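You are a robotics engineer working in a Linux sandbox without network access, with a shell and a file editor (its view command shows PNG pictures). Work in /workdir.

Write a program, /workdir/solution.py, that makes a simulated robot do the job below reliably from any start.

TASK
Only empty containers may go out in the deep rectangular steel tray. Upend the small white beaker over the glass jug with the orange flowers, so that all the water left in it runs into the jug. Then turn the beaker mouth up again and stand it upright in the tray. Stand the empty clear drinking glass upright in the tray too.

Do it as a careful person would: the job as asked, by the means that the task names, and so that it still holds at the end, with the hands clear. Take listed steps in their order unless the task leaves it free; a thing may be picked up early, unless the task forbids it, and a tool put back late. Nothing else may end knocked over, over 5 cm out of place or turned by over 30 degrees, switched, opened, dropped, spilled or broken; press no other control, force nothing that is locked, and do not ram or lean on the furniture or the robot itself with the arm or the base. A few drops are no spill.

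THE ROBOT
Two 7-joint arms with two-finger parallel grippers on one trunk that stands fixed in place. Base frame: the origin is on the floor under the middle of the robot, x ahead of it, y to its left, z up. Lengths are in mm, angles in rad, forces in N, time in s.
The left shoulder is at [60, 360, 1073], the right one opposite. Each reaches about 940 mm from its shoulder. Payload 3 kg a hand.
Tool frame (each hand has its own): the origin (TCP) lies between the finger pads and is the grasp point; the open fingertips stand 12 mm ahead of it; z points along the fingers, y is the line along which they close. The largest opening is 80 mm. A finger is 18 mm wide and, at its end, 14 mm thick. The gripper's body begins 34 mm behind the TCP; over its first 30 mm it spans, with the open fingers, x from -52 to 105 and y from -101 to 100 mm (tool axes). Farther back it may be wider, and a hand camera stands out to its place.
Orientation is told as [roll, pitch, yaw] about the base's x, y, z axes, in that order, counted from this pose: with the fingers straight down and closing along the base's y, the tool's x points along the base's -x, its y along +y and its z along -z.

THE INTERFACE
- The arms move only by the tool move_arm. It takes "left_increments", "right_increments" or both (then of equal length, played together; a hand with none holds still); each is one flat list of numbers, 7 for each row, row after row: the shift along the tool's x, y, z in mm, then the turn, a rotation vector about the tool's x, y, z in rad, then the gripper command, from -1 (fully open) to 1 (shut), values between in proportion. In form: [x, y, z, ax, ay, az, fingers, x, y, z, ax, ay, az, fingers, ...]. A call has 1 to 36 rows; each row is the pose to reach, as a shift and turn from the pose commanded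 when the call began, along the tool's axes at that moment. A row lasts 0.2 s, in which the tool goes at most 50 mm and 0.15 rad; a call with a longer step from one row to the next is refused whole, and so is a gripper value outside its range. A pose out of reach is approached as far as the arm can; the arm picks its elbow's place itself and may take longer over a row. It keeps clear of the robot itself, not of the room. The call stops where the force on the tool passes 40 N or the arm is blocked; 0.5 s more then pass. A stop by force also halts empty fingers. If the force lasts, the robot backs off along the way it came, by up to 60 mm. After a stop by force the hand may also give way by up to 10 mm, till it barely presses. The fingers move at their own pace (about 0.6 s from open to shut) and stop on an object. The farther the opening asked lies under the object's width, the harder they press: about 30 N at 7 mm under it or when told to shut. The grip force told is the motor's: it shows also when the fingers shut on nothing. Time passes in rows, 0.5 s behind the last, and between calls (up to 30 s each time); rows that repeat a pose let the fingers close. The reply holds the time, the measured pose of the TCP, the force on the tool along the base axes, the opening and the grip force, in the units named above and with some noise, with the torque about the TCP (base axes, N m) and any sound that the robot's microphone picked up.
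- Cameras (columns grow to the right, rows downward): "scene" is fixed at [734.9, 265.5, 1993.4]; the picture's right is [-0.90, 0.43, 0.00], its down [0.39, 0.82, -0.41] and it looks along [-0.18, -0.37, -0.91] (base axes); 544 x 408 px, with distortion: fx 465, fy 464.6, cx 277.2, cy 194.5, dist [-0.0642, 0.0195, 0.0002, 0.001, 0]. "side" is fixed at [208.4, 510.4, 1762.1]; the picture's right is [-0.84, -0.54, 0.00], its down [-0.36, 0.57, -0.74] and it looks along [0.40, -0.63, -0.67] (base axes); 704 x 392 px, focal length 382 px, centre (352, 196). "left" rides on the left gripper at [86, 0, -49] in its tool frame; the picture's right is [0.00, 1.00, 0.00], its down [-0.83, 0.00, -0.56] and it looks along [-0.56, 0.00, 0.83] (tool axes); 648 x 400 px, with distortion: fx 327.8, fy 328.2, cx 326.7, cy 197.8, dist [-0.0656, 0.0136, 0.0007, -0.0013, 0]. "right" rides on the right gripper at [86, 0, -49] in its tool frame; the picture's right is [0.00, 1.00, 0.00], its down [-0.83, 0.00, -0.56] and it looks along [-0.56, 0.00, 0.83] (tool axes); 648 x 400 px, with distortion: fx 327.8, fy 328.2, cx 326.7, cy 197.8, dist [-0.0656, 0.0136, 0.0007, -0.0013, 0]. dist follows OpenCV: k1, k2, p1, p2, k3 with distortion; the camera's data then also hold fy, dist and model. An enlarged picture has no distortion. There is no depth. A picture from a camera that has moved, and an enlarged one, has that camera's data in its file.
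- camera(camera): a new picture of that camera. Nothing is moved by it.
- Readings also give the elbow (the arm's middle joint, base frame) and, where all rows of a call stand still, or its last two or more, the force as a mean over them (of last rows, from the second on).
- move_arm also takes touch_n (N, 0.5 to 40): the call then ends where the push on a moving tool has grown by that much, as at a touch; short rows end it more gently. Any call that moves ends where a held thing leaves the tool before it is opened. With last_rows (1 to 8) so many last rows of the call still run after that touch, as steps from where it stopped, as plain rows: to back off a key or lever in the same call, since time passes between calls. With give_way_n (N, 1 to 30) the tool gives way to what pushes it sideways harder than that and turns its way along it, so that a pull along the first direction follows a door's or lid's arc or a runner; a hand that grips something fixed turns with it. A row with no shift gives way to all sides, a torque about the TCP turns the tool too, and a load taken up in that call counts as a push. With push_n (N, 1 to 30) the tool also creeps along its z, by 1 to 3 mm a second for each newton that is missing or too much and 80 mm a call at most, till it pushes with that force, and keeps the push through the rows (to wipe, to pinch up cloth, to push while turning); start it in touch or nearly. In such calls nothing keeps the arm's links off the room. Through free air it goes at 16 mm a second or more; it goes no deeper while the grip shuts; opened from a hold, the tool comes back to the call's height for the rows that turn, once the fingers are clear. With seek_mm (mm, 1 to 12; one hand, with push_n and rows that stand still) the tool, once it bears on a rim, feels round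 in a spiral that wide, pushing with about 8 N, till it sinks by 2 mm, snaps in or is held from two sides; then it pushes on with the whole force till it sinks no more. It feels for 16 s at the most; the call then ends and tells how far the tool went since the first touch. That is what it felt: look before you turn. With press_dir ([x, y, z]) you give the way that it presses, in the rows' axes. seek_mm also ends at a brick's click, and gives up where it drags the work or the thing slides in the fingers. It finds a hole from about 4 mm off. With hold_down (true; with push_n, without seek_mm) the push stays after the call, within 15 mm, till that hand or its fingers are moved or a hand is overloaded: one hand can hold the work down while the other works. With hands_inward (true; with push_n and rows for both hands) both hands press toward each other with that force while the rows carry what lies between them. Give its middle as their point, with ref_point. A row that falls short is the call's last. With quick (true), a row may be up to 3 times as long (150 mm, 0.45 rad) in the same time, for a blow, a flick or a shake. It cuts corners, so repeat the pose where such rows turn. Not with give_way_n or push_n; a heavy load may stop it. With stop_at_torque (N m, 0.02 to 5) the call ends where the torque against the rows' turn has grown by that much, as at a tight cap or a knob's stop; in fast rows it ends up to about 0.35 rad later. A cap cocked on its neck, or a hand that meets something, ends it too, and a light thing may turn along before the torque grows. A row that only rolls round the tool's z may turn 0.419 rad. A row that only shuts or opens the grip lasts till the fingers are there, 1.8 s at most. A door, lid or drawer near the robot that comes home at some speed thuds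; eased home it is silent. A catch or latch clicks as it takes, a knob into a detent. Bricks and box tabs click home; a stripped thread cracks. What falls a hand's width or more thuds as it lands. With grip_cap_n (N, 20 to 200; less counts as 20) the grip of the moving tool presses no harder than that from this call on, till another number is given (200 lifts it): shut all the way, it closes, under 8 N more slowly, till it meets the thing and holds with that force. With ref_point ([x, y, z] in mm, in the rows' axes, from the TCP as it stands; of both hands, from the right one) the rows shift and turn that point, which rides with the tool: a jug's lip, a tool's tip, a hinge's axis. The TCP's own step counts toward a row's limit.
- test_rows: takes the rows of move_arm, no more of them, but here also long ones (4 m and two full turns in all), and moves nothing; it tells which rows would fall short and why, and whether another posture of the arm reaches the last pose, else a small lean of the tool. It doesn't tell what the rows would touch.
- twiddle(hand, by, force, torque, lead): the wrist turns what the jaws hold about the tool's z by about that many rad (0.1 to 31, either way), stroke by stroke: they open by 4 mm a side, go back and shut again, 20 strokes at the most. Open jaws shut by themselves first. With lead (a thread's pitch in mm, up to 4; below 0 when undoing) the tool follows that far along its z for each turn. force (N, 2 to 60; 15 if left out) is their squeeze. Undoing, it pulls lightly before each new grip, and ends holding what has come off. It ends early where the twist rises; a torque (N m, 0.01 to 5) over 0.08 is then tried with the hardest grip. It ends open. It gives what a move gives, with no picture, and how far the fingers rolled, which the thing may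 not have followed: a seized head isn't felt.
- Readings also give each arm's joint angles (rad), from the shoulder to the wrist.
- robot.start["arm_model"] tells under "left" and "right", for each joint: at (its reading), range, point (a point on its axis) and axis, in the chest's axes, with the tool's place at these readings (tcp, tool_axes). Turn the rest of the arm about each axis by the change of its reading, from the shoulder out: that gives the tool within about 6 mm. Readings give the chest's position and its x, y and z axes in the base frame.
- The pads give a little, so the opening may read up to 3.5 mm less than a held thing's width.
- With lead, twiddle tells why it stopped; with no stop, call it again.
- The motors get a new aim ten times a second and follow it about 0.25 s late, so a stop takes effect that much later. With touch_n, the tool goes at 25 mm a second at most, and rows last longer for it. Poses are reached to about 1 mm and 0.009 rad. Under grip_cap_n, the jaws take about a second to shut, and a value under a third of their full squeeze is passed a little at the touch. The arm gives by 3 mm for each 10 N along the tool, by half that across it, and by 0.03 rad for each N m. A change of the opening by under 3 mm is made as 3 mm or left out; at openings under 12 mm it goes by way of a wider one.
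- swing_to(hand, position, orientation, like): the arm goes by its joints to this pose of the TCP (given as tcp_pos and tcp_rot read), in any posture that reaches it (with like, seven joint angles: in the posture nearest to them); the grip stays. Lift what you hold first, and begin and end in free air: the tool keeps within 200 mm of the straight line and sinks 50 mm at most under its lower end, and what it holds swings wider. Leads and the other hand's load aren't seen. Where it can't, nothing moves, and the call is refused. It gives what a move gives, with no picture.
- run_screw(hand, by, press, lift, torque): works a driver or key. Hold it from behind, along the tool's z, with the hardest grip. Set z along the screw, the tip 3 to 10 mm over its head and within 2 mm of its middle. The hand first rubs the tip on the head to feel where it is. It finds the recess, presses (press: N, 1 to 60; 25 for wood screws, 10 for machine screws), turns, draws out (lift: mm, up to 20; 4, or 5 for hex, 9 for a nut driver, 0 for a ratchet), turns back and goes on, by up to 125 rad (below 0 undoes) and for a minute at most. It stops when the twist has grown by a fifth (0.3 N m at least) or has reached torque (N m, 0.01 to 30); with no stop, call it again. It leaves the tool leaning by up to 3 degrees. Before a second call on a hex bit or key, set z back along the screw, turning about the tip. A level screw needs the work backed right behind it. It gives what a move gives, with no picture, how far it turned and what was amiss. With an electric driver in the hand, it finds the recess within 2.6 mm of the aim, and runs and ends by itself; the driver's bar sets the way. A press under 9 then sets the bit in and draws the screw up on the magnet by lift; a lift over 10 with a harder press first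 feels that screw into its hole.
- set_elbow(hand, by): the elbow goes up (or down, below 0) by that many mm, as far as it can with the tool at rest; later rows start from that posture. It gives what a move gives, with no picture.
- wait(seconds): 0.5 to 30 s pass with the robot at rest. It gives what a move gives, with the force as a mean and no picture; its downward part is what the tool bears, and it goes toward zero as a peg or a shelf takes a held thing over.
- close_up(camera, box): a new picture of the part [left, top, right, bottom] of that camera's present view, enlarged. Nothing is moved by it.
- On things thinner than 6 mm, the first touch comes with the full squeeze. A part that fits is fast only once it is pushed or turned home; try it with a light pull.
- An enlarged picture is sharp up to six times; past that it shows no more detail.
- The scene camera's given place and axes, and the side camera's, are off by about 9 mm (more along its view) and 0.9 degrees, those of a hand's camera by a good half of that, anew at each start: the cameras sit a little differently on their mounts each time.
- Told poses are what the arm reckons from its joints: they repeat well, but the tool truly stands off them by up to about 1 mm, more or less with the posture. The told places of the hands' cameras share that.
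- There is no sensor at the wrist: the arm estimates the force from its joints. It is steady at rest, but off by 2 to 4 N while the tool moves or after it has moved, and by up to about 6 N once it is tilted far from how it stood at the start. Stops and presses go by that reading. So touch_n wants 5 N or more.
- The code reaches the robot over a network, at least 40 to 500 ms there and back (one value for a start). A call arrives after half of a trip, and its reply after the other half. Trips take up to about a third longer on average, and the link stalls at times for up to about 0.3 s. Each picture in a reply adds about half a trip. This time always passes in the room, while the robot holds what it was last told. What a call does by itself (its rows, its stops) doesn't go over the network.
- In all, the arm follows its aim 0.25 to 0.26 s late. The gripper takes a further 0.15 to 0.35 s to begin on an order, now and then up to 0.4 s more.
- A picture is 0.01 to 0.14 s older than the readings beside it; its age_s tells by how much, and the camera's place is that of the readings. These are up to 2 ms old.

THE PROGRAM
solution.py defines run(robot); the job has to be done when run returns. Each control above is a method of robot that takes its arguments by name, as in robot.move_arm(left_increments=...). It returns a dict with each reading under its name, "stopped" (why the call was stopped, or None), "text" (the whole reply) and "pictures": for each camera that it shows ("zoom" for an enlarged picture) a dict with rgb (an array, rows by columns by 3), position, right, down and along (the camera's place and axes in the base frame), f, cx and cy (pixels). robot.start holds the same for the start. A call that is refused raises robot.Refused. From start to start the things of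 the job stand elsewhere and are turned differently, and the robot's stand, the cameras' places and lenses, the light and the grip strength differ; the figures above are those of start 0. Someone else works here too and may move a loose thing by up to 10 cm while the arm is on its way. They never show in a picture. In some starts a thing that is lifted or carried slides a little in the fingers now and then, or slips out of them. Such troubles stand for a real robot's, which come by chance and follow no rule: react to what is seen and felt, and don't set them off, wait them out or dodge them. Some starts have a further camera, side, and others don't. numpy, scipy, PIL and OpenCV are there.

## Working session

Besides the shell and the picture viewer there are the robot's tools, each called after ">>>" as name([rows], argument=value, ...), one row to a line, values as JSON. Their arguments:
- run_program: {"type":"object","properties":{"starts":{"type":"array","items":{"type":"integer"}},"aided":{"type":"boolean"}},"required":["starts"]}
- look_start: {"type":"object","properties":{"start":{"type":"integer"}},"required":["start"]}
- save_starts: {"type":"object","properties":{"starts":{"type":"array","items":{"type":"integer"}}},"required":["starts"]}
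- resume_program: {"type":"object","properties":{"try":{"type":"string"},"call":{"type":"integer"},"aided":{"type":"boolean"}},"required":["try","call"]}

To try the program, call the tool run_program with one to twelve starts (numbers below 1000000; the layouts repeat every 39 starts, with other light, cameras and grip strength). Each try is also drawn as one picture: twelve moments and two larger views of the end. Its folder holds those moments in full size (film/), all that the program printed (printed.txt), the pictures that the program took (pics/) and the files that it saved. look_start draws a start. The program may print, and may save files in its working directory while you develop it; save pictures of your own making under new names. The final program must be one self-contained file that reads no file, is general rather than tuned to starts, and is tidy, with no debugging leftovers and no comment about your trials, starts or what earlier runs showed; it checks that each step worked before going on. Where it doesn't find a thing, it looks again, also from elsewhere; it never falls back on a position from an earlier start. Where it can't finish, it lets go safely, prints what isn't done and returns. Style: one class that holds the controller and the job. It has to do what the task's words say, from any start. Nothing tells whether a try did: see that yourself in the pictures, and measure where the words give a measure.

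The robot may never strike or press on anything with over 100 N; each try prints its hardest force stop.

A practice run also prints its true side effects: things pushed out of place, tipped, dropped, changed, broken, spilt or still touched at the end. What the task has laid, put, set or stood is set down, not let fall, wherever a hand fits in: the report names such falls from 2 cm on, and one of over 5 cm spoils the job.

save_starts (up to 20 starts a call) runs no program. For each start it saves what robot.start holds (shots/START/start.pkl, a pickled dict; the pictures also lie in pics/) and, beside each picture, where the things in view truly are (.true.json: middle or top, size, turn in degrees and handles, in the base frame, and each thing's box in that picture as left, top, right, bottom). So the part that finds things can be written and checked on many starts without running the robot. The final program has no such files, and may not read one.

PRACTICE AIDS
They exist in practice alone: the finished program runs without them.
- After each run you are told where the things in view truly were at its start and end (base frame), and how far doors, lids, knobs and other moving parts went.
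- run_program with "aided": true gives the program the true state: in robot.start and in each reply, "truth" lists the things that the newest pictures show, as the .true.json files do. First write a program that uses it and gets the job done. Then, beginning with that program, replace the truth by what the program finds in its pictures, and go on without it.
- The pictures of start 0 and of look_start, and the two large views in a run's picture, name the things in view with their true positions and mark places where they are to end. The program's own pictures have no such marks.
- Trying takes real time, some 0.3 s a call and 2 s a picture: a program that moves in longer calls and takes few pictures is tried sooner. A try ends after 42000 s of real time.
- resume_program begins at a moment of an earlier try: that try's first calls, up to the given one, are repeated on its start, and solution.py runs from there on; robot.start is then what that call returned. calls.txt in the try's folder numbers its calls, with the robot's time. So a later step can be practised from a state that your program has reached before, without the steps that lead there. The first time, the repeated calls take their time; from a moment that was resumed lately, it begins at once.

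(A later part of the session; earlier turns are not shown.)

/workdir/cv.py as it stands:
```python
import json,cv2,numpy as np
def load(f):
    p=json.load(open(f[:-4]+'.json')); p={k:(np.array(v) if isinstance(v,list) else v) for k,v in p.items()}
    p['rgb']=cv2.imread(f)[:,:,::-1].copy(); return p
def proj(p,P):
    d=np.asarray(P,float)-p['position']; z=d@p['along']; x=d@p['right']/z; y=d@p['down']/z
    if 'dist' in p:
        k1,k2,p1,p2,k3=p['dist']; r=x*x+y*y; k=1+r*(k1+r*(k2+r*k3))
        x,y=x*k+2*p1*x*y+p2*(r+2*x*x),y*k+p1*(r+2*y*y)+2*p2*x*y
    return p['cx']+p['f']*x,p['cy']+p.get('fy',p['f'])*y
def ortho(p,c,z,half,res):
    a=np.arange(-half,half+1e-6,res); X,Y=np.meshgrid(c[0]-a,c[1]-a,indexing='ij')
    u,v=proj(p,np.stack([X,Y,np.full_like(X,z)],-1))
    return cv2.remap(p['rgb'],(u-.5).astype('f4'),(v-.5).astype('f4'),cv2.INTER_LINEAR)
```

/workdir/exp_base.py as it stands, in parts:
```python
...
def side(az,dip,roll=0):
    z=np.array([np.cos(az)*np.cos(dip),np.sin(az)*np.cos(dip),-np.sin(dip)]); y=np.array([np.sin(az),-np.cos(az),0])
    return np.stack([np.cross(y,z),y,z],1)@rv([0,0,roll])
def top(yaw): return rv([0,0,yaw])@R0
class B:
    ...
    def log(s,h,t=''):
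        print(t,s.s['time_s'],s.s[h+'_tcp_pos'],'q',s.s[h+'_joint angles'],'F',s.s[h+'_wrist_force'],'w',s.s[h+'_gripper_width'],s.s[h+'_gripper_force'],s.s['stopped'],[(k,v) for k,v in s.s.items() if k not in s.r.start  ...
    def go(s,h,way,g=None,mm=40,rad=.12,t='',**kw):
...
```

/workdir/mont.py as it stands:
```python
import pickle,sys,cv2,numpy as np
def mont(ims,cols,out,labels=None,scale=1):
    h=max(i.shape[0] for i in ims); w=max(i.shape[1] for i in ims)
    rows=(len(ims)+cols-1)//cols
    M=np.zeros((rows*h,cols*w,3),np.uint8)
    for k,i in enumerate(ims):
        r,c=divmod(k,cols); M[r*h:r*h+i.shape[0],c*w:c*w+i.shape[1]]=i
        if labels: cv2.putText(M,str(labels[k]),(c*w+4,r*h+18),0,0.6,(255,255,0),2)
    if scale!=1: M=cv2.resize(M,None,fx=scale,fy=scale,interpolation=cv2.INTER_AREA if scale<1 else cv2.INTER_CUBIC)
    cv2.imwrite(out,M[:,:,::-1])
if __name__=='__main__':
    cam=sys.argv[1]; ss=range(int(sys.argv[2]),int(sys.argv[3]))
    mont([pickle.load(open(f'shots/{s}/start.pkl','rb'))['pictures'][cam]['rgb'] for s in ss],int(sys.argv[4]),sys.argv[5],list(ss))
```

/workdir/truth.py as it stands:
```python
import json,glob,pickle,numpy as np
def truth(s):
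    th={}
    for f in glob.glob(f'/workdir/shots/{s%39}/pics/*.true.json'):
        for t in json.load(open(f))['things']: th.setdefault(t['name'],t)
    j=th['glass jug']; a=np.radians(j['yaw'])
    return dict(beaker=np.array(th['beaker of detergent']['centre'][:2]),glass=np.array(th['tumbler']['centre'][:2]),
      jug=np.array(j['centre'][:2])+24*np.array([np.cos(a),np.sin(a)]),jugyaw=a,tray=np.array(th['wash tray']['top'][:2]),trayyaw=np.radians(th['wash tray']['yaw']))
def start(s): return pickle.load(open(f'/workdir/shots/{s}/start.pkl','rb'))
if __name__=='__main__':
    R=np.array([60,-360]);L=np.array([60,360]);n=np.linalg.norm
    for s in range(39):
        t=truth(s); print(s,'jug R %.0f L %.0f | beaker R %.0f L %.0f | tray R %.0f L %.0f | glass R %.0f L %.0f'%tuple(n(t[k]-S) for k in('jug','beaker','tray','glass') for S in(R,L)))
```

```bash
cd /workdir && cat p1.py p2.py && cat solution.py
```

```text
from cv import *; from truth import *; from mont import mont
from scipy import ndimage as ni
import sys,time
def warp(p,img,X,Y,z):
    u,v=proj(p,np.stack([X,Y,np.full_like(X,z)],-1)); H,W=img.shape[:2]
    ok=(u>2)&(u<W-2)&(v>2)&(v<H-2)
    return cv2.remap(img,(u-.5).astype('f4'),(v-.5).astype('f4'),cv2.INTER_CUBIC,borderMode=cv2.BORDER_REPLICATE),ok
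def field(g,ok,eps):
    gx=cv2.Scharr(g,-1,0,1)/32; gy=cv2.Scharr(g,-1,1,0)/32
    b=lambda a:cv2.GaussianBlur(a,(0,0),.7)
    n=b(gx*gx+gy*gy)+eps**2
    return b(gx*gx-gy*gy)/n*ok,b(2*gx*gy)/n*ok
def kernel(r,half,yaw,res,w):
    n=int((r+np.hypot(*half)+3*w)/res)+1; a=np.arange(-n,n+1)*res; Z=(a[:,None]+1j*a[None])*np.exp(-1j*yaw)
    D=Z-(np.clip(Z.real,-half[0],half[0])+1j*np.clip(Z.imag,-half[1],half[1]))
    W=np.exp(-.5*((abs(D)-r)/w)**2); W/=W.sum(); K=W*np.exp(2j*(np.angle(D)+yaw))
    return K.real.astype('f4'),K.imag.astype('f4')
def score(F,K): return cv2.filter2D(F[0],-1,K[0])+cv2.filter2D(F[1],-1,K[1])
if __name__=='__main__':
  res=2.; xs=np.arange(230,1080,res); ys=np.arange(-620,620,res); X,Y=np.meshgrid(xs,ys,indexing='ij')
  for name,r,z in (('beaker',28,1015),('glass',39,1032),('jug',51,1106)):
    print(name)
    for s in range(40):
        d=start(s)['pictures']; t=truth(s)[name]; tot=0; tot2=0; o=[]
        near=np.hypot(X-t[0],Y-t[1])
        for c in ('left','right','scene','side'):
            p=d[c]; g=np.log(p['rgb'].astype('f4').mean(2)+20)
            S=score(field(*warp(p,g,X,Y,z),.015),kernel(r,(0,0),0,res,1.2))
            o.append('%.2f/%.2f'%(S[near<32].max(),S[near>45].max()))
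            k=13 if c in('left','right') else 27
            D=cv2.dilate(S,cv2.getStructuringElement(cv2.MORPH_ELLIPSE,(k,k)))
            tot=tot+D
            if c!='side': tot2=tot
        m=tot2[near<30].max()-tot2[near>60].max()
        if m<.45: print(s,*o,'| %.2f %.2f | %.2f %.2f'%(tot[near<30].max(),tot[near>60].max(),tot2[near<30].max(),tot2[near>60].max()))
from p1 import *
import glob
SH={'beaker':(1015,27.8,(0,0),1.),'glass':(1032,39,(0,0),1.2),'jug':(1106,51,(0,0),1.2),'tray':(1015,19,(97,62),3)}
seq=['left','glass','tray','jug','right','beaker','tray','jug','scene','beaker','glass','tray','jug','side','beaker','glass','tray','jug','left','jug','right','jug']
if __name__=='__main__':
  avg={k:[] for k in SH}
  for d in sorted(glob.glob('runs/00[67]_*')):
    s=int(d.split('start')[1]); t=truth(s); fs=sorted(glob.glob(d+'/pics/*.png'))[4:]; o=[]
    for f,n in zip(fs,seq):
        if n not in SH: o.append('|'); continue
        p=load(f); z,r,h,w=SH[n]; res=.6 if n!='tray' else 1.; e=r+np.hypot(*h)+45
        a=np.arange(-e,e,res); X,Y=np.meshgrid(t[n][0]+a,t[n][1]+a,indexing='ij')
        g=np.log(p['rgb'].astype('f4').mean(2)+20); px=res*p['f']/np.linalg.norm(p['position']-[*t[n],z])
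        g=cv2.GaussianBlur(g,(0,0),max(.3,.6*px))
        F=field(*warp(p,g,X,Y,z),.008); S=score(F,kernel(r,h,t['trayyaw'],res,w)); S[np.hypot(X-t[n][0],Y-t[n][1])>40]=0
        i=np.unravel_index(S.argmax(),S.shape); c=np.array([X[i],Y[i]]); S2=S[np.hypot(X-c[0],Y-c[1])>8].max()
        o.append('%s%2.0f/%2.0f:%2.0f'%(n[0],100*S[i],100*S2,np.linalg.norm(c-t[n])))
        if S[i]>.45:
            yaw=t['trayyaw'] if n=='tray' else t['jugyaw'] if n=='jug' else 0; e-=35
            a=np.linspace(-e,e,501); Z=(a[:,None]+1j*a[None])*np.exp(1j*yaw)+c[0]+1j*c[1]
            avg[n].append(warp(p,p['rgb'],Z.real,Z.imag,z)[0].astype('f4'))
    print('%2d'%s,*o)
  ims=[]
  for n in SH:
    im=np.mean(avg[n],0); ims.append(np.clip(im*1.3,0,255).astype('u1')); z,r,h,w=SH[n]; e=r+np.hypot(*h)+10; a=np.linspace(-e,e,501); g=im.mean(2)
    for prof,R in ((g[:,240:261].mean(1),r+h[0]),(g[240:261].mean(0),r+h[1])):
        x=R+np.arange(-4,4.1,.5)*(2 if n=='tray' else 1); print(n,R,np.interp(x,a,prof).round().astype(int),np.interp(-x,a,prof).round().astype(int))
  mont(ims,4,'v/a.png')
import numpy as np
from scipy.spatial.transform import Rotation as Rot
np.set_printoptions(precision=2,suppress=True,linewidth=200)
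R0=np.diag([-1.,1,-1])
def rv(v): return Rot.from_rotvec(v).as_matrix()
def side(az,dip,roll=0):
    z=np.array([np.cos(az)*np.cos(dip),np.sin(az)*np.cos(dip),-np.sin(dip)]); y=np.array([np.sin(az),-np.cos(az),0])
    return np.stack([np.cross(y,z),y,z],1)@rv([0,0,roll])
def top(yaw): return rv([0,0,yaw])@R0
class B:
    def __init__(s,robot):
        s.r=robot; s.s=robot.start; s.g={'left':-1,'right':-1}
    def pose(s,h): return np.array(s.s[h+'_tcp_pos']),Rot.from_euler('xyz',s.s[h+'_tcp_rot']).as_matrix()@R0
    def log(s,h,t=''):
        print(t,s.s['time_s'],s.s[h+'_tcp_pos'],'q',s.s[h+'_joint angles'],'F',s.s[h+'_wrist_force'],'w',s.s[h+'_gripper_width'],s.s[h+'_gripper_force'],s.s['stopped'],[(k,v) for k,v in s.s.items() if k not in s.r.start and 'joints allow' not in k])
    def go(s,h,way,g=None,mm=40,rad=.12,t='',**kw):
        if g is not None: s.g[h]=g
        p,R=s.pose(h); pts=[]
        for p1,R1 in way:
            p1=np.array(p1,float); w=Rot.from_matrix(R.T@R1).as_rotvec(); n=max(1,int(np.ceil(max(np.linalg.norm(p1-p)/mm,np.linalg.norm(w)/rad))))
            pts+=[(p+(p1-p)*k/n,R@rv(w*k/n)) for k in range(1,n+1)]; p,R=p1,R1
        for i in range(0,len(pts),36):
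            p,R=s.pose(h); rows=[]
            for p1,R1 in pts[i:i+36]: rows+=[*(R.T@(p1-p)),*Rot.from_matrix(R.T@R1).as_rotvec(),s.g[h]]
            s.s=s.r.move_arm(**{h+'_increments':[float(x) for x in rows]},**kw)
            if s.s['stopped']: break
        s.log(h,t)
    def grip(s,h,g):
        s.g[h]=g; s.s=s.r.move_arm(**{h+'_increments':[0,0,0,0,0,0,g]*2}); s.log(h,'grip')
    def swing(s,h,p,R,like):
        s.s=s.r.swing_to(hand=h,position=[float(x) for x in p],orientation=Rot.from_matrix(R@R0.T).as_euler('xyz').tolist(),like=like); s.log(h,'swing')
    def zoom(s,cam,c,sz,p=None):
        p=p or s.r.start['pictures'][cam]
        d=np.array(c)-p['position']; z=d@p['along']
        u=p['cx']+p['f']*(d@p['right'])/z; v=p['cy']+p['f']*(d@p['down'])/z; h=sz*p['f']/z
        H,W=p['rgb'].shape[:2]
        r=s.r.close_up(camera=cam,box=[max(0,int(u-h)),max(0,int(v-h)),min(W,int(u+h)),min(H,int(v+h))]); return r
    def th(s,n,r=None): return next((t for t in (r or s.r.start)['truth'] if t['name'].startswith(n)),None)
def run(robot):
    b=B(robot); up=np.array([0,0,1.])
    def show(r,t=''): print(t,[(x['name'][:6],x.get('centre',x.get('top')),x.get('tilt')) for x in r['truth']])
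    Bk=np.array(b.th('beaker')['centre']); Bk[2]=1015
    G=np.array(b.th('tumbler')['centre']); G[2]=1032
    T=np.array(b.th('wash tray')['top']); T[2]=1015; ty=np.radians(b.th('wash tray')['yaw'])
    j=b.th('glass jug'); a=np.radians(j['yaw']); J=np.array(j['centre'])+24*np.array([np.cos(a),np.sin(a),0]); J[2]=1106
    for h,sg in (('left',1),('right',-1)):
        b.go(h,[((300,330*sg,1430),top(-.2*sg))])
        p=robot.camera(camera=h)['pictures'][h]
        for c,z in ((Bk,60) if sg<0 else (G,70),(T,170),(J,85)): b.zoom(h,c,z,p)
    for c in ('scene','side'):
        robot.camera(camera=c)
        for x,z in ((Bk,60),(G,70),(T,170),(J,85)): b.zoom(c,x,z)
    for h,sg in (('left',1),('right',-1)):
        for p,d in (((650,170*sg,1380),.75),((500,250*sg,1380),.75)):
            try: b.swing(h,p,side(-.3*sg,d),[.3,.1,0,1.5,0,.7,-3.1])
            except robot.Refused as e: print(p,e); continue
            b.go(h,[((700,150*sg,1420),side(-.3*sg,.75))]); break
        else: b.go(h,[((500,250*sg,1420),side(-.3*sg,1.1,-1.57*sg)),((700,150*sg,1420),side(-.3*sg,.75))])
        r=robot.camera(camera=h); p=r['pictures'][h]; b.zoom(h,J,85,p); show(r)
        b.go(h,[((500,250*sg,1420),side(-.3*sg,1.1,-1.57*sg)),((300,330*sg,1430),top(-.2*sg))])
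    for h,n,S in (('left','tumbler',np.array([60,360,0])),('right','beaker',np.array([60,-360,0]))):
        for k in (160,50,50):
            r=robot.camera(camera=h); t=b.th(n,r) or t; show(r,'near')
            P=np.array(t['centre']); P[2]=t['foot_top_z'][1]-18
            R=top(np.arctan2(*(P-S)[1::-1])); off=R[:,1]*(37.5 if h=='left' else 0)
            b.go(h,[(P+off+k*up,R)],g=0 if h=='left' else -1)
        b.go(h,[(P+off,R)],mm=12); b.grip(h,1); show(robot.camera(camera=h),'shut')
        for k in (20,60,100):
            b.go(h,[(P+off+k*up,R)],mm=20); show(b.s,'lift')
        if h=='left':
            D=T+45*np.array([np.cos(ty),np.sin(ty),0])*np.sign(np.array([np.cos(ty),np.sin(ty),0])@(S-T)); D[2]=P[2]+4
        else:
            D=P; b.go(h,[(P+[80,50,100],R)],mm=25); show(b.s)
        R=top(np.arctan2(*(D-S)[1::-1])); off=R[:,1]*(37.5 if h=='left' else 0)
        b.go(h,[(D+off+96*up,R)],mm=25); show(robot.camera(camera=h),'over')
        b.go(h,[(D+off+15*up,R)],mm=15)
        b.go(h,[(D+off-10*up,R)],mm=2,touch_n=6); show(b.s,'down')
        b.grip(h,.4 if h=='left' else -.8)
        b.go(h,[(D+off+150*up,R)],mm=25); show(robot.camera(camera=h),'end')
        b.go(h,[((300,S[1],1400),top(0))])
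    print(' '*3000)
```

View /workdir/start0/pics/000_scene.png

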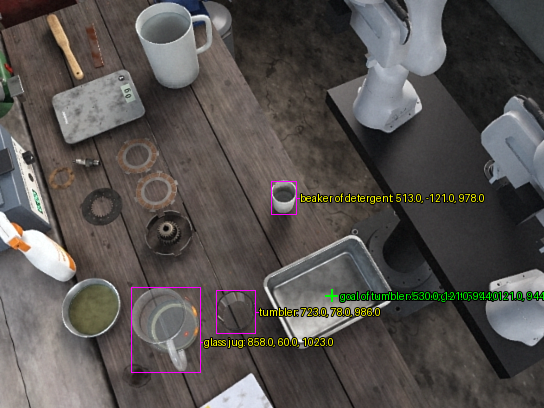

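```bash
cd /workdir && python mont.py scene 0 20 5 v/a.png && python -c "
import cv2
a=cv2.imread('v/a.png');cv2.imwrite('v/a.png',cv2.resize(a,None,fx=.73,fy=.73,interpolation=cv2.INTER_AREA))" && python - <<'E'
from truth import *
for s in range(39):
    t=truth(s); print(s,'B',t['beaker'].round(),'G',t['glass'].round(),'J',t['jug'].round(),round(np.degrees(t['jugyaw'])),'T',t['tray'].round(),round(np.degrees(t['trayyaw'])))
E
```

```text
0 B [ 513. -121.] G [723.  78.] J [857.  36.] -93 T [530. 121.] -179
1 B [ 529. -200.] G [589. 355.] J [870.  38.] -90 T [665.  88.] 5
2 B [ 551. -336.] G [688. 321.] J [883. -23.] -79 T [622.  46.] 87
3 B [ 632. -277.] G [555. 280.] J [838. 120.] -173 T [625.   6.] -8
4 B [ 576. -209.] G [590. 329.] J [883.  69.] 106 T [626.  50.] 126
5 B [ 562. -405.] G [572. 276.] J [831. -30.] 177 T [581. -74.] -169
6 B [ 493. -241.] G [434. 245.] J [831. -10.] 178 T [529. -48.] 48
7 B [ 488. -368.] G [534. 371.] J [758.  25.] -79 T [ 492. -183.] -89
8 B [ 498. -159.] G [590. 410.] J [858.  12.] 91 T [551.  66.] -165
9 B [ 534. -327.] G [517. 251.] J [854.  46.] 93 T [590. -28.] 170
10 B [ 540. -101.] G [558. 120.] J [911. -21.] 88 T [740. -50.] -92
11 B [ 665. -355.] G [563. 343.] J [857.  61.] 14 T [575. -41.] 5
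12 B [ 634. -303.] G [638. 358.] J [889. -11.] -95 T [629.  91.] 13
13 B [ 574. -278.] G [486. 197.] J [859.  24.] -179 T [538. -90.] 20
14 B [ 347. -156.] G [350.  65.] J [843. -16.] 178 T [ 526. -101.] 178
15 B [ 550. -248.] G [477. 291.] J [870. -12.] -90 T [577.  69.] 26
16 B [ 370. -279.] G [457. 219.] J [743.  92.] 179 T [461.  17.] 84
17 B [ 587. -142.] G [527. 375.] J [874.  35.] -175 T [518.  45.] 79
18 B [ 553. -451.] G [559. 330.] J [ 866. -108.] -35 T [591. -53.] 65
19 B [ 675. -214.] G [553. 310.] J [920.  38.] -90 T [694.  41.] 166
20 B [ 367. -318.] G [469. 164.] J [841.  10.] -11 T [466. -25.] 9
21 B [ 502. -401.] G [506. 218.] J [860.  -1.] 175 T [ 579. -129.] -36
22 B [ 449. -368.] G [457. 364.] J [926. 110.] 13 T [486.  50.] -62
23 B [690. -19.] G [621. 316.] J [813.  27.] 171 T [517. 101.] 94
24 B [ 480. -247.] G [598. 253.] J [774.  75.] 174 T [516. -46.] 91
25 B [ 542. -225.] G [511. 474.] J [769.   1.] -108 T [478. 183.] 70
26 B [ 603. -374.] G [648. 313.] J [858. -43.] 169 T [622.  26.] -60
27 B [ 350. -318.] G [392. 331.] J [826. -43.] 158 T [ 407. -115.] -94
28 B [737.  36.] G [505. 394.] J [858. 121.] -178 T [515.  95.] 95
29 B [ 648. -393.] G [506. 289.] J [821. -41.] -7 T [545.   3.] 17
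30 B [ 693. -386.] G [605. 413.] J [906. -56.] -96 T [618. -44.] 102
31 B [ 500. -401.] G [480. 233.] J [785. -50.] -94 T [ 500. -190.] 148
32 B [ 612. -103.] G [531. 369.] J [894.  82.] -97 T [607.  97.] -71
33 B [ 514. -307.] G [489. 143.] J [838. -15.] 4 T [564. -89.] -10
34 B [ 512. -134.] G [453. 358.] J [805.  81.] -169 T [497. 105.] -116
35 B [ 515. -284.] G [573. 265.] J [870. -12.] -90 T [552. -94.] -91
36 B [ 357. -271.] G [317. 165.] J [ 643. -133.] -62 T [ 388. -118.] 180
37 B [478. -44.] G [512. 443.] J [880.  92.] -174 T [583. 195.] 18
38 B [524. -35.] G [598. 411.] J [899.   4.] 91 T [700.  20.] -90
```

View /workdir/v/a.png

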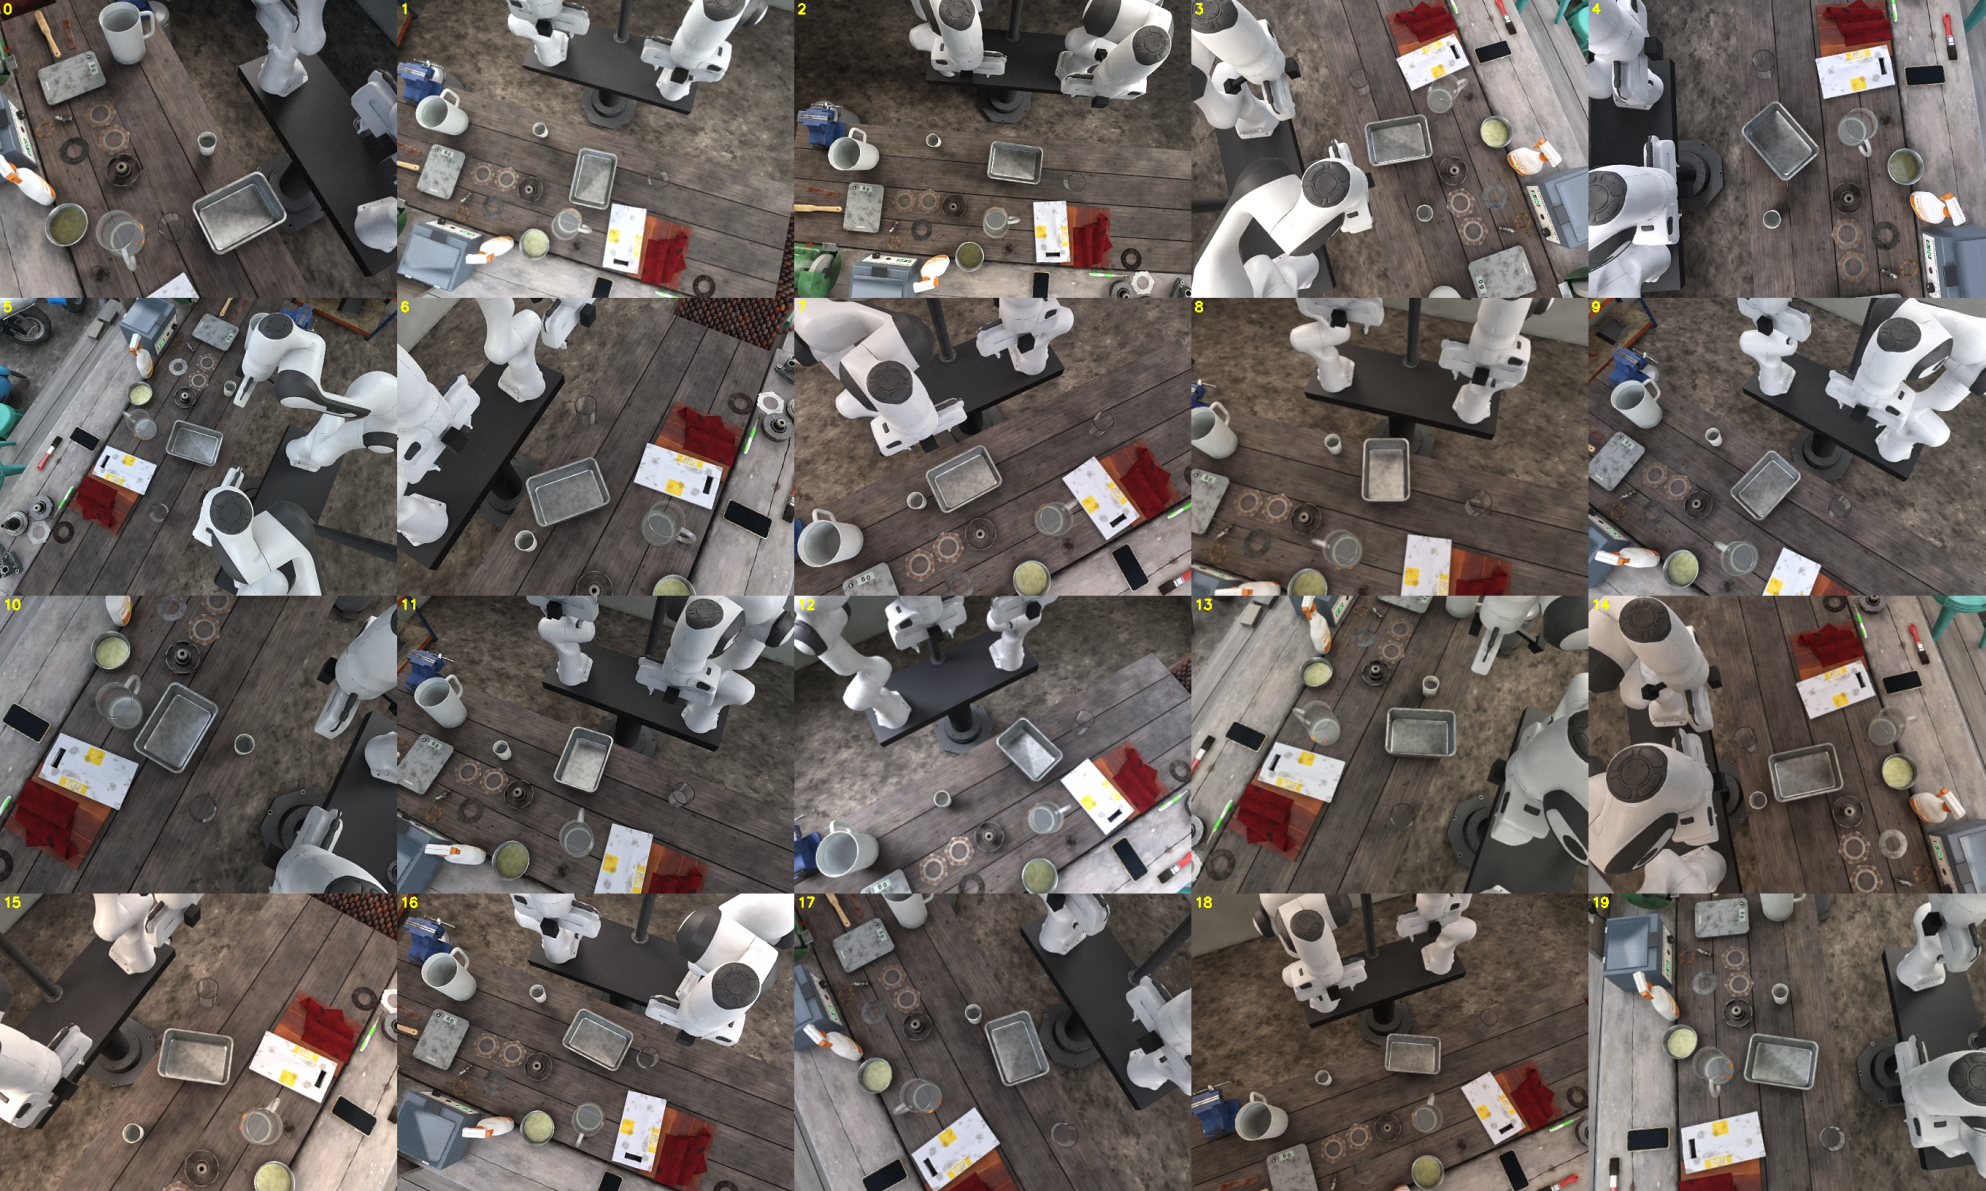

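```bash
cd /workdir && python - <<'E'
from truth import *
np.set_printoptions(precision=2,suppress=True,linewidth=200)
st=start(0)
for h in ('left','right'):
    m=st['arm_model'][h]; print(h,np.array(m['range']).T); print(np.array(m['point']).T, np.array(m['axis']).T, m['tcp'])
print([k for k in st]); print({k:v for k,v in st['pictures']['left'].items() if k!='rgb'})
A=np.array([np.r_[start(s)['left_tcp_pos'],start(s)['left_tcp_rot'],start(s)['right_tcp_pos'],start(s)['right_tcp_rot'],start(s)['chest position']] for s in range(40)]); print(A.min(0),A.max(0),sep='\n')
E
cat > h1.py <<'E'
from cv import *; from truth import *; from mont import mont
import glob,sys
def mask(p,t):
    L=np.log(cv2.medianBlur(p['rgb'],5).astype('f4')+10)
    a=np.arange(-250,251,10.); X,Y=np.meshgrid(t['tray'][0]+50+a*.6,t['tray'][1]+a*1.6)
    u,v=proj(p,np.stack([X,Y,X*0+940],-1)); H,W=L.shape[:2]; ok=(u>0)&(u<W)&(v>0)&(v<H)
    D=L-np.median(L[v[ok].astype(int),u[ok].astype(int)],0); g=D.mean(2)
    return g,np.ptp(D,axis=2)
if __name__=='__main__':
  ims=[]
  for d in sorted(glob.glob('runs/00[67]_*'))[int(sys.argv[1]):int(sys.argv[2])]:
    s=int(d.split('start')[1]); t=truth(s); fs=sorted(glob.glob(d+'/pics/*.png'))[4:]
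    for i in (0,4,8,13):
        p=load(fs[i]); g,c=mask(p,t); im=p['rgb'].copy()
        im[g>.45]=im[g>.45]//2+np.uint8([127,0,0]); im[g<-.45]=im[g<-.45]//2+np.uint8([0,0,127]); im[c>.25]=im[c>.25]//2+np.uint8([0,127,0]); ims.append(im)
  mont(ims,4,'v/a.png',scale=.7)
E
python h1.py 0 5
```

```text
left [[-2.86 -1.73 -2.86  0.1  -2.86 -0.58 -3.65]
 [ 2.86  1.73  2.86  3.04  2.86  3.12  2.08]]
[[ 60.   60.  -53.1  17.2 274.1 274.1 354.4]
 [360.  360.  392.9 362.3 243.  243.  207.2]
 [  0.    0.  293.2 323.8 595.8 595.8 488.7]] [[ 0.    0.28  0.36  0.38 -0.78  0.41  0.  ]
 [ 0.    0.96 -0.1   0.92  0.35  0.91 -0.  ]
 [-1.    0.   -0.93  0.04 -0.53  0.    1.  ]] [354.3, 207.3, 388.7]
right [[-2.86 -1.73 -2.86  0.1  -2.86 -0.58 -3.65]
 [ 2.86  1.73  2.86  3.04  2.86  3.12  2.08]]
[[  60.    60.   -37.9   30.6  304.7  304.7  381.4]
 [-360.  -360.  -391.3 -353.7 -194.7 -194.7 -151.4]
 [   0.     0.   298.8  325.2  557.3  557.3  450.4]] [[ 0.   -0.3  -0.31 -0.46  0.8  -0.49 -0.  ]
 [ 0.    0.95 -0.1   0.88  0.44  0.87  0.  ]
 [ 1.    0.    0.95 -0.06  0.41  0.   -1.  ]] [381.4, -151.1, 350.4]
['stopped', 'text', 'time_s', 'left_tcp_pos', 'left_tcp_rot', 'left_wrist_force', 'left_torque', 'left_gripper_width', 'left_gripper_force', 'left_joint angles', 'left_elbow', 'right_tcp_pos', 'right_tcp_rot', 'right_wrist_force', 'right_torque', 'right_gripper_width', 'right_gripper_force', 'right_joint angles', 'right_elbow', 'chest position', 'chest axes', 'pictures', 'arm_model']
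{'position': array([ 269.3,  208.3, 1510.9]), 'right': array([0., 1., 0.]), 'down': array([ 0.83, -0.  ,  0.56]), 'along': array([ 0.56,  0.  , -0.83]), 'f': 327.8, 'cx': 326.7, 'cy': 197.8, 'fy': 328.2, 'dist': array([-0.07,  0.01,  0.  , -0.  ,  0.  ]), 'model': 'radial', 'age_s': 0.116}
[ 298.2   45.  1356.2   -0.    -0.    -0.   279.1 -374.7 1356.    -0.    -0.    -0.    -0.3   -0.2 1072.7]
[ 535.9   399.3  1482.3     0.      0.      0.01  471.6   -40.   1483.4     0.      0.      0.      0.2     0.2  1073.2 ]
```

View /workdir/v/a.png

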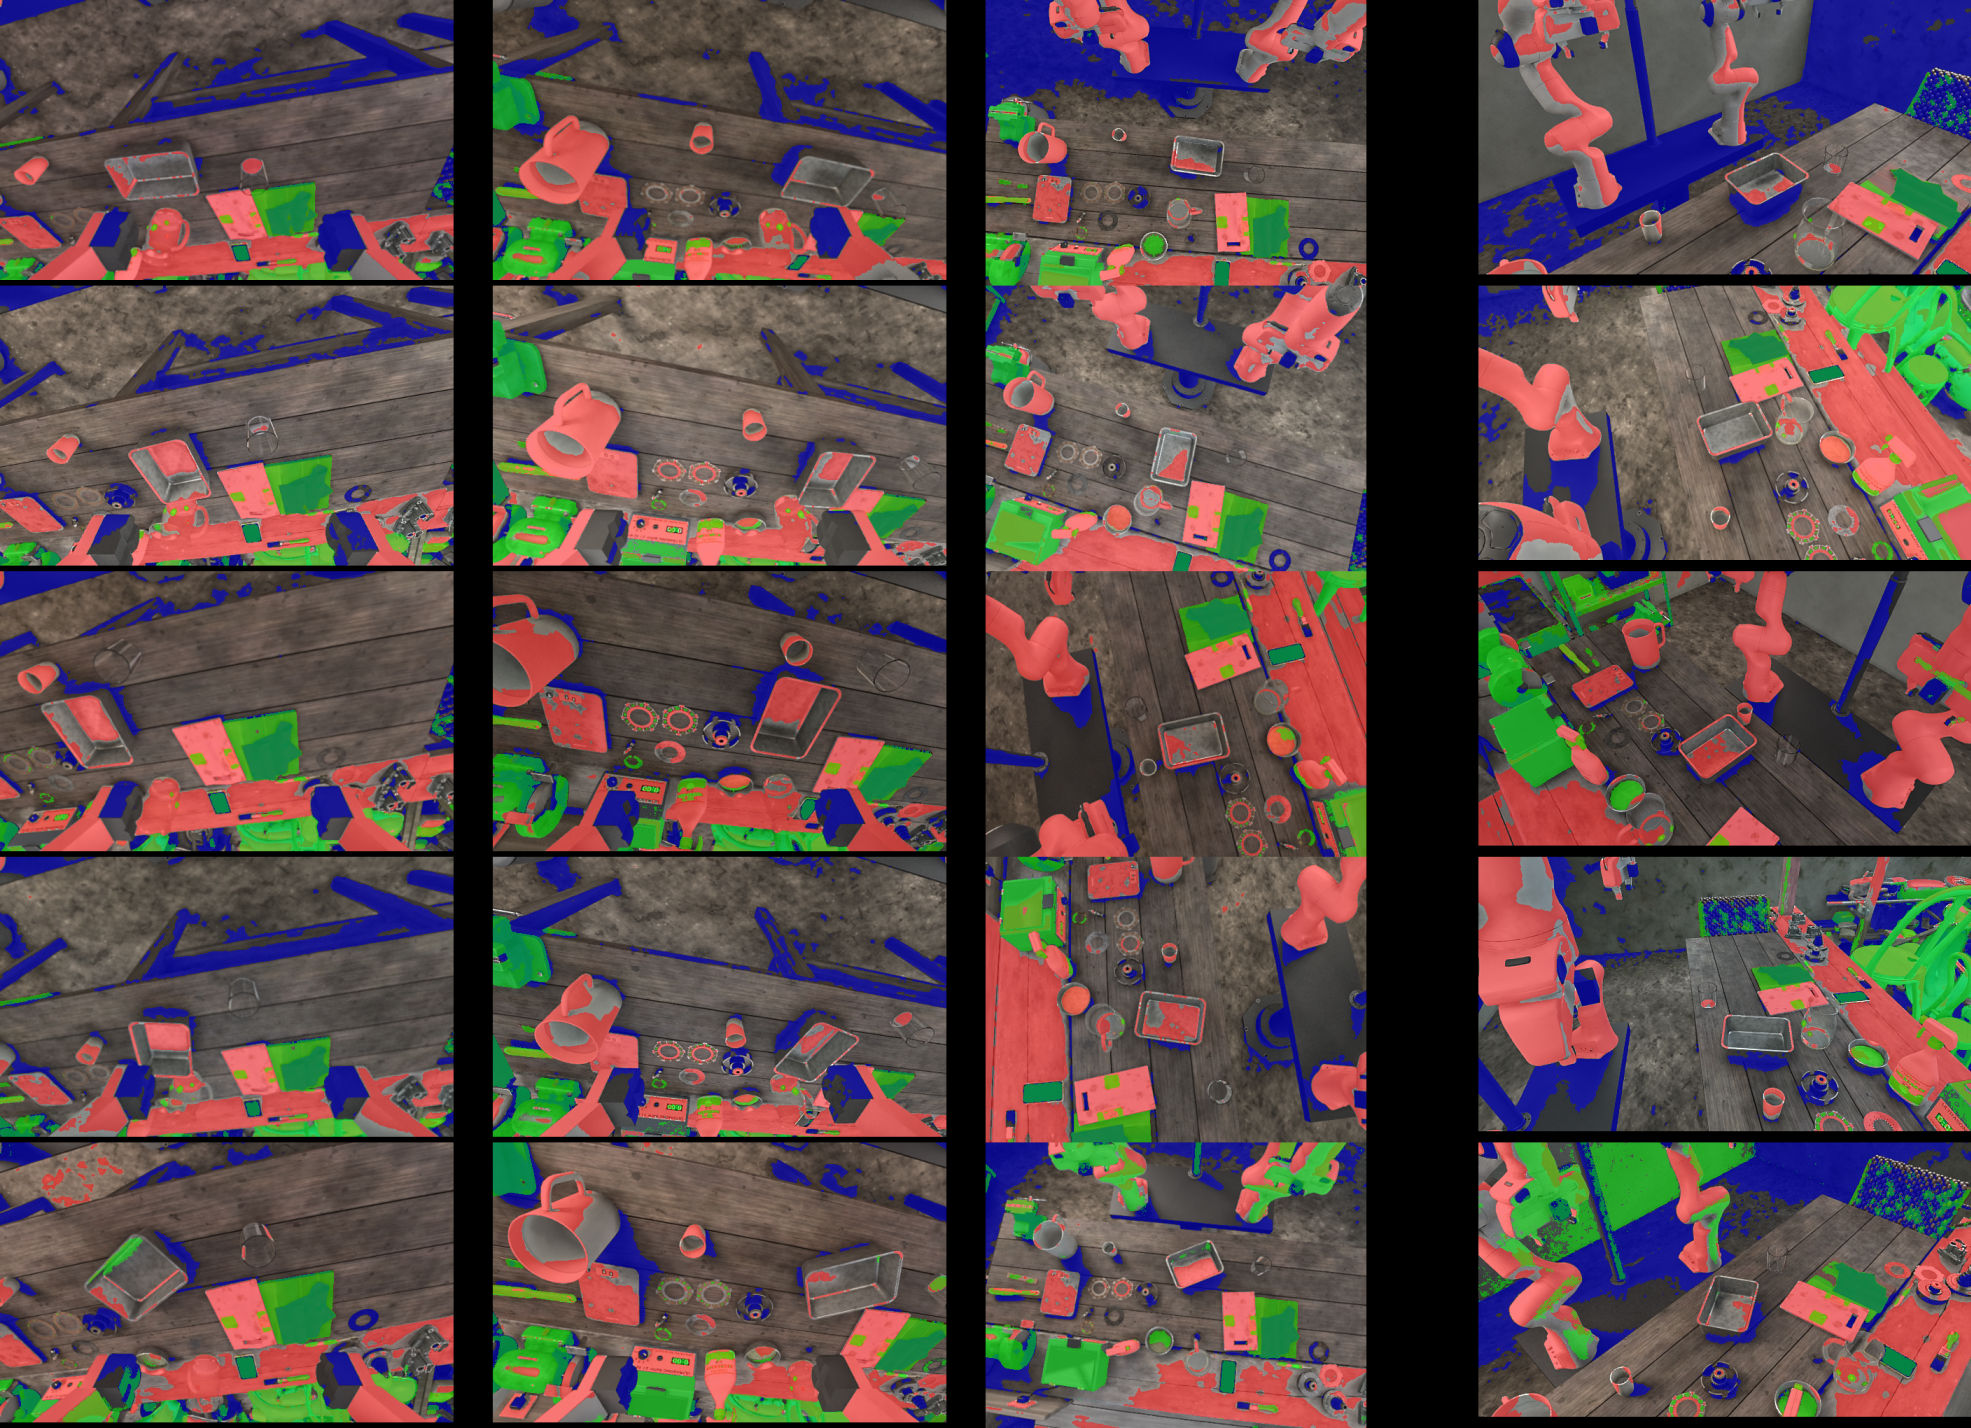

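```bash
cd /workdir && cat > solution.py <<'E'
E
cat exp_base.py > solution.py && cat >> solution.py <<'E'
def run(robot):
    b=B(robot)
    for h,sg in (('left',1),('right',-1)):
        for p in ((380,330*sg,1430),(300,250*sg,1430),(300,330*sg,1430)):
            b.go(h,[(p,top(-.2*sg))]); robot.camera(camera=h)
    for c in ('scene','side'): robot.camera(camera=c)
    for h,sg in (('left',1),('right',-1)):
        b.go(h,[((500,250*sg,1420),side(-.3*sg,1.1,-1.57*sg))]); robot.camera(camera=h)
        b.go(h,[((700,150*sg,1420),side(-.3*sg,.75))]); robot.camera(camera=h)
        b.go(h,[((500,250*sg,1420),side(-.3*sg,1.1,-1.57*sg)),((300,330*sg,1430),top(-.2*sg))])
    print(' '*3000)
E
```

```text
(no output)
```

>>> run_program(starts=[5,10,18,21,23,28,31,36], aided=true)

```text
start 5: the program ran to its end; ended at 35 s after 24 calls; force stops 0; side effects: none; picture: runs/008_start5/film.png
truly, at the start (base frame, mm): beaker of detergent middle [562.0, -405.0, 978.0], turned -8.0 degrees; glass jug middle [855.0, -31.0, 1023.0], turned 177.0 degrees; wash tray top [581.0, -74.0, 944.0], turned -169.0 degrees; tumbler middle [572.0, 276.0, 986.0], turned -67.0 degrees
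truly, at the end (base frame, mm): beaker of detergent middle [562.0, -405.0, 978.0], turned -8.0 degrees; glass jug middle [855.0, -31.0, 1023.0], turned 177.0 degrees; wash tray top [581.0, -74.0, 944.0], turned -169.0 degrees; tumbler middle [572.0, 276.0, 986.0], turned -67.0 degrees
truly, parts that move: degreaser spray trigger turns from 0 (shut) to 20 (open) degrees: -0 at the start, -0 to -0 on the way, -0 at the end

start 10: the program ran to its end; ended at 36 s after 24 calls; force stops 0; side effects: none; picture: runs/008_start10/film.png
truly, at the start (base frame, mm): beaker of detergent middle [540.0, -101.0, 978.0], turned 5.0 degrees; glass jug middle [910.0, -45.0, 1023.0], turned 88.0 degrees; wash tray top [740.0, -50.0, 944.0], turned -92.0 degrees; tumbler middle [558.0, 120.0, 986.0], turned -108.0 degrees
truly, at the end (base frame, mm): beaker of detergent middle [540.0, -101.0, 978.0], turned 5.0 degrees; glass jug middle [910.0, -45.0, 1023.0], turned 88.0 degrees; wash tray top [740.0, -50.0, 944.0], turned -92.0 degrees; tumbler middle [558.0, 120.0, 986.0], turned -108.0 degrees

start 18: the program ran to its end; ended at 44 s after 24 calls; force stops 0; side effects: none; picture: runs/008_start18/film.png
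truly, at the start (base frame, mm): beaker of detergent middle [553.0, -451.0, 978.0], turned 117.0 degrees; glass jug middle [846.0, -94.0, 1023.0], turned -35.0 degrees; wash tray top [591.0, -53.0, 944.0], turned 65.0 degrees; tumbler middle [559.0, 330.0, 986.0], turned 131.0 degrees
truly, at the end (base frame, mm): beaker of detergent middle [553.0, -451.0, 978.0], turned 117.0 degrees; glass jug middle [846.0, -94.0, 1023.0], turned -35.0 degrees; wash tray top [591.0, -53.0, 944.0], turned 65.0 degrees; tumbler middle [559.0, 330.0, 986.0], turned 131.0 degrees

start 21: the program ran to its end; ended at 38 s after 24 calls; force stops 0; side effects: none; picture: runs/008_start21/film.png
truly, at the start (base frame, mm): beaker of detergent middle [502.0, -401.0, 978.0], turned -11.0 degrees; glass jug middle [884.0, -3.0, 1023.0], turned 175.0 degrees; wash tray top [579.0, -129.0, 944.0], turned -36.0 degrees; tumbler middle [506.0, 218.0, 986.0], turned -110.0 degrees
truly, at the end (base frame, mm): beaker of detergent middle [502.0, -401.0, 978.0], turned -11.0 degrees; glass jug middle [884.0, -3.0, 1023.0], turned 175.0 degrees; wash tray top [579.0, -129.0, 944.0], turned -36.0 degrees; tumbler middle [506.0, 218.0, 986.0], turned -110.0 degrees
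truly, parts that move: degreaser spray trigger turns from 0 (shut) to 20 (open) degrees: -0 at the start, -0 to -0 on the way, -0 at the end

start 23: the program ran to its end; ended at 39 s after 24 calls; force stops 0; side effects: none; picture: runs/008_start23/film.png
truly, at the start (base frame, mm): beaker of detergent middle [690.0, -19.0, 978.0], turned 134.0 degrees; glass jug middle [837.0, 23.0, 1023.0], turned 171.0 degrees; wash tray top [517.0, 101.0, 944.0], turned 94.0 degrees; tumbler middle [621.0, 316.0, 986.0], turned 34.0 degrees
truly, at the end (base frame, mm): beaker of detergent middle [690.0, -19.0, 978.0], turned 134.0 degrees; glass jug middle [837.0, 23.0, 1023.0], turned 171.0 degrees; wash tray top [517.0, 101.0, 944.0], turned 94.0 degrees; tumbler middle [621.0, 316.0, 986.0], turned 34.0 degrees
truly, parts that move: degreaser spray trigger turns from 0 (shut) to 20 (open) degrees: -0 at the start, -0 to -0 on the way, -0 at the end

start 28: the program ran to its end; ended at 38 s after 24 calls; force stops 0; side effects: none; picture: runs/008_start28/film.png
truly, at the start (base frame, mm): beaker of detergent middle [737.0, 36.0, 978.0], turned -115.0 degrees; glass jug middle [882.0, 122.0, 1023.0], turned -178.0 degrees; wash tray top [515.0, 95.0, 944.0], turned 95.0 degrees; tumbler middle [505.0, 394.0, 986.0], turned 124.0 degrees
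truly, at the end (base frame, mm): beaker of detergent middle [737.0, 36.0, 978.0], turned -115.0 degrees; glass jug middle [882.0, 122.0, 1023.0], turned -178.0 degrees; wash tray top [515.0, 95.0, 944.0], turned 95.0 degrees; tumbler middle [505.0, 394.0, 986.0], turned 124.0 degrees
truly, parts that move: degreaser spray trigger turns from 0 (shut) to 20 (open) degrees: -0 at the start, -0 to -0 on the way, -0 at the end

start 31: the program ran to its end; ended at 52 s after 24 calls; force stops 0; side effects: none; picture: runs/008_start31/film.png
truly, at the start (base frame, mm): beaker of detergent middle [500.0, -401.0, 978.0], turned -160.0 degrees; glass jug middle [787.0, -26.0, 1023.0], turned -94.0 degrees; wash tray top [500.0, -190.0, 944.0], turned 148.0 degrees; tumbler middle [480.0, 233.0, 986.0], turned 77.0 degrees
truly, at the end (base frame, mm): beaker of detergent middle [500.0, -401.0, 978.0], turned -160.0 degrees; glass jug middle [787.0, -26.0, 1023.0], turned -94.0 degrees; wash tray top [500.0, -190.0, 944.0], turned 148.0 degrees; tumbler middle [480.0, 233.0, 986.0], turned 77.0 degrees
truly, parts that move: degreaser spray trigger turns from 0 (shut) to 20 (open) degrees: -0 at the start, -0 to -0 on the way, -0 at the end

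start 36: the program ran to its end; ended at 37 s after 24 calls; force stops 0; side effects: none; picture: runs/008_start36/film.png
truly, at the start (base frame, mm): beaker of detergent middle [357.0, -271.0, 978.0], turned -131.0 degrees; glass jug middle [632.0, -112.0, 1023.0], turned -62.0 degrees; wash tray top [388.0, -118.0, 944.0], turned 180.0 degrees; tumbler middle [317.0, 165.0, 986.0], turned -21.0 degrees
truly, at the end (base frame, mm): beaker of detergent middle [357.0, -271.0, 978.0], turned -131.0 degrees; glass jug middle [632.0, -112.0, 1023.0], turned -62.0 degrees; wash tray top [388.0, -118.0, 944.0], turned 180.0 degrees; tumbler middle [317.0, 165.0, 986.0], turned -21.0 degrees
truly, parts that move: degreaser spray trigger turns from 0 (shut) to 20 (open) degrees: -0 at the start, -0 to -0 on the way, -0 at the end
```

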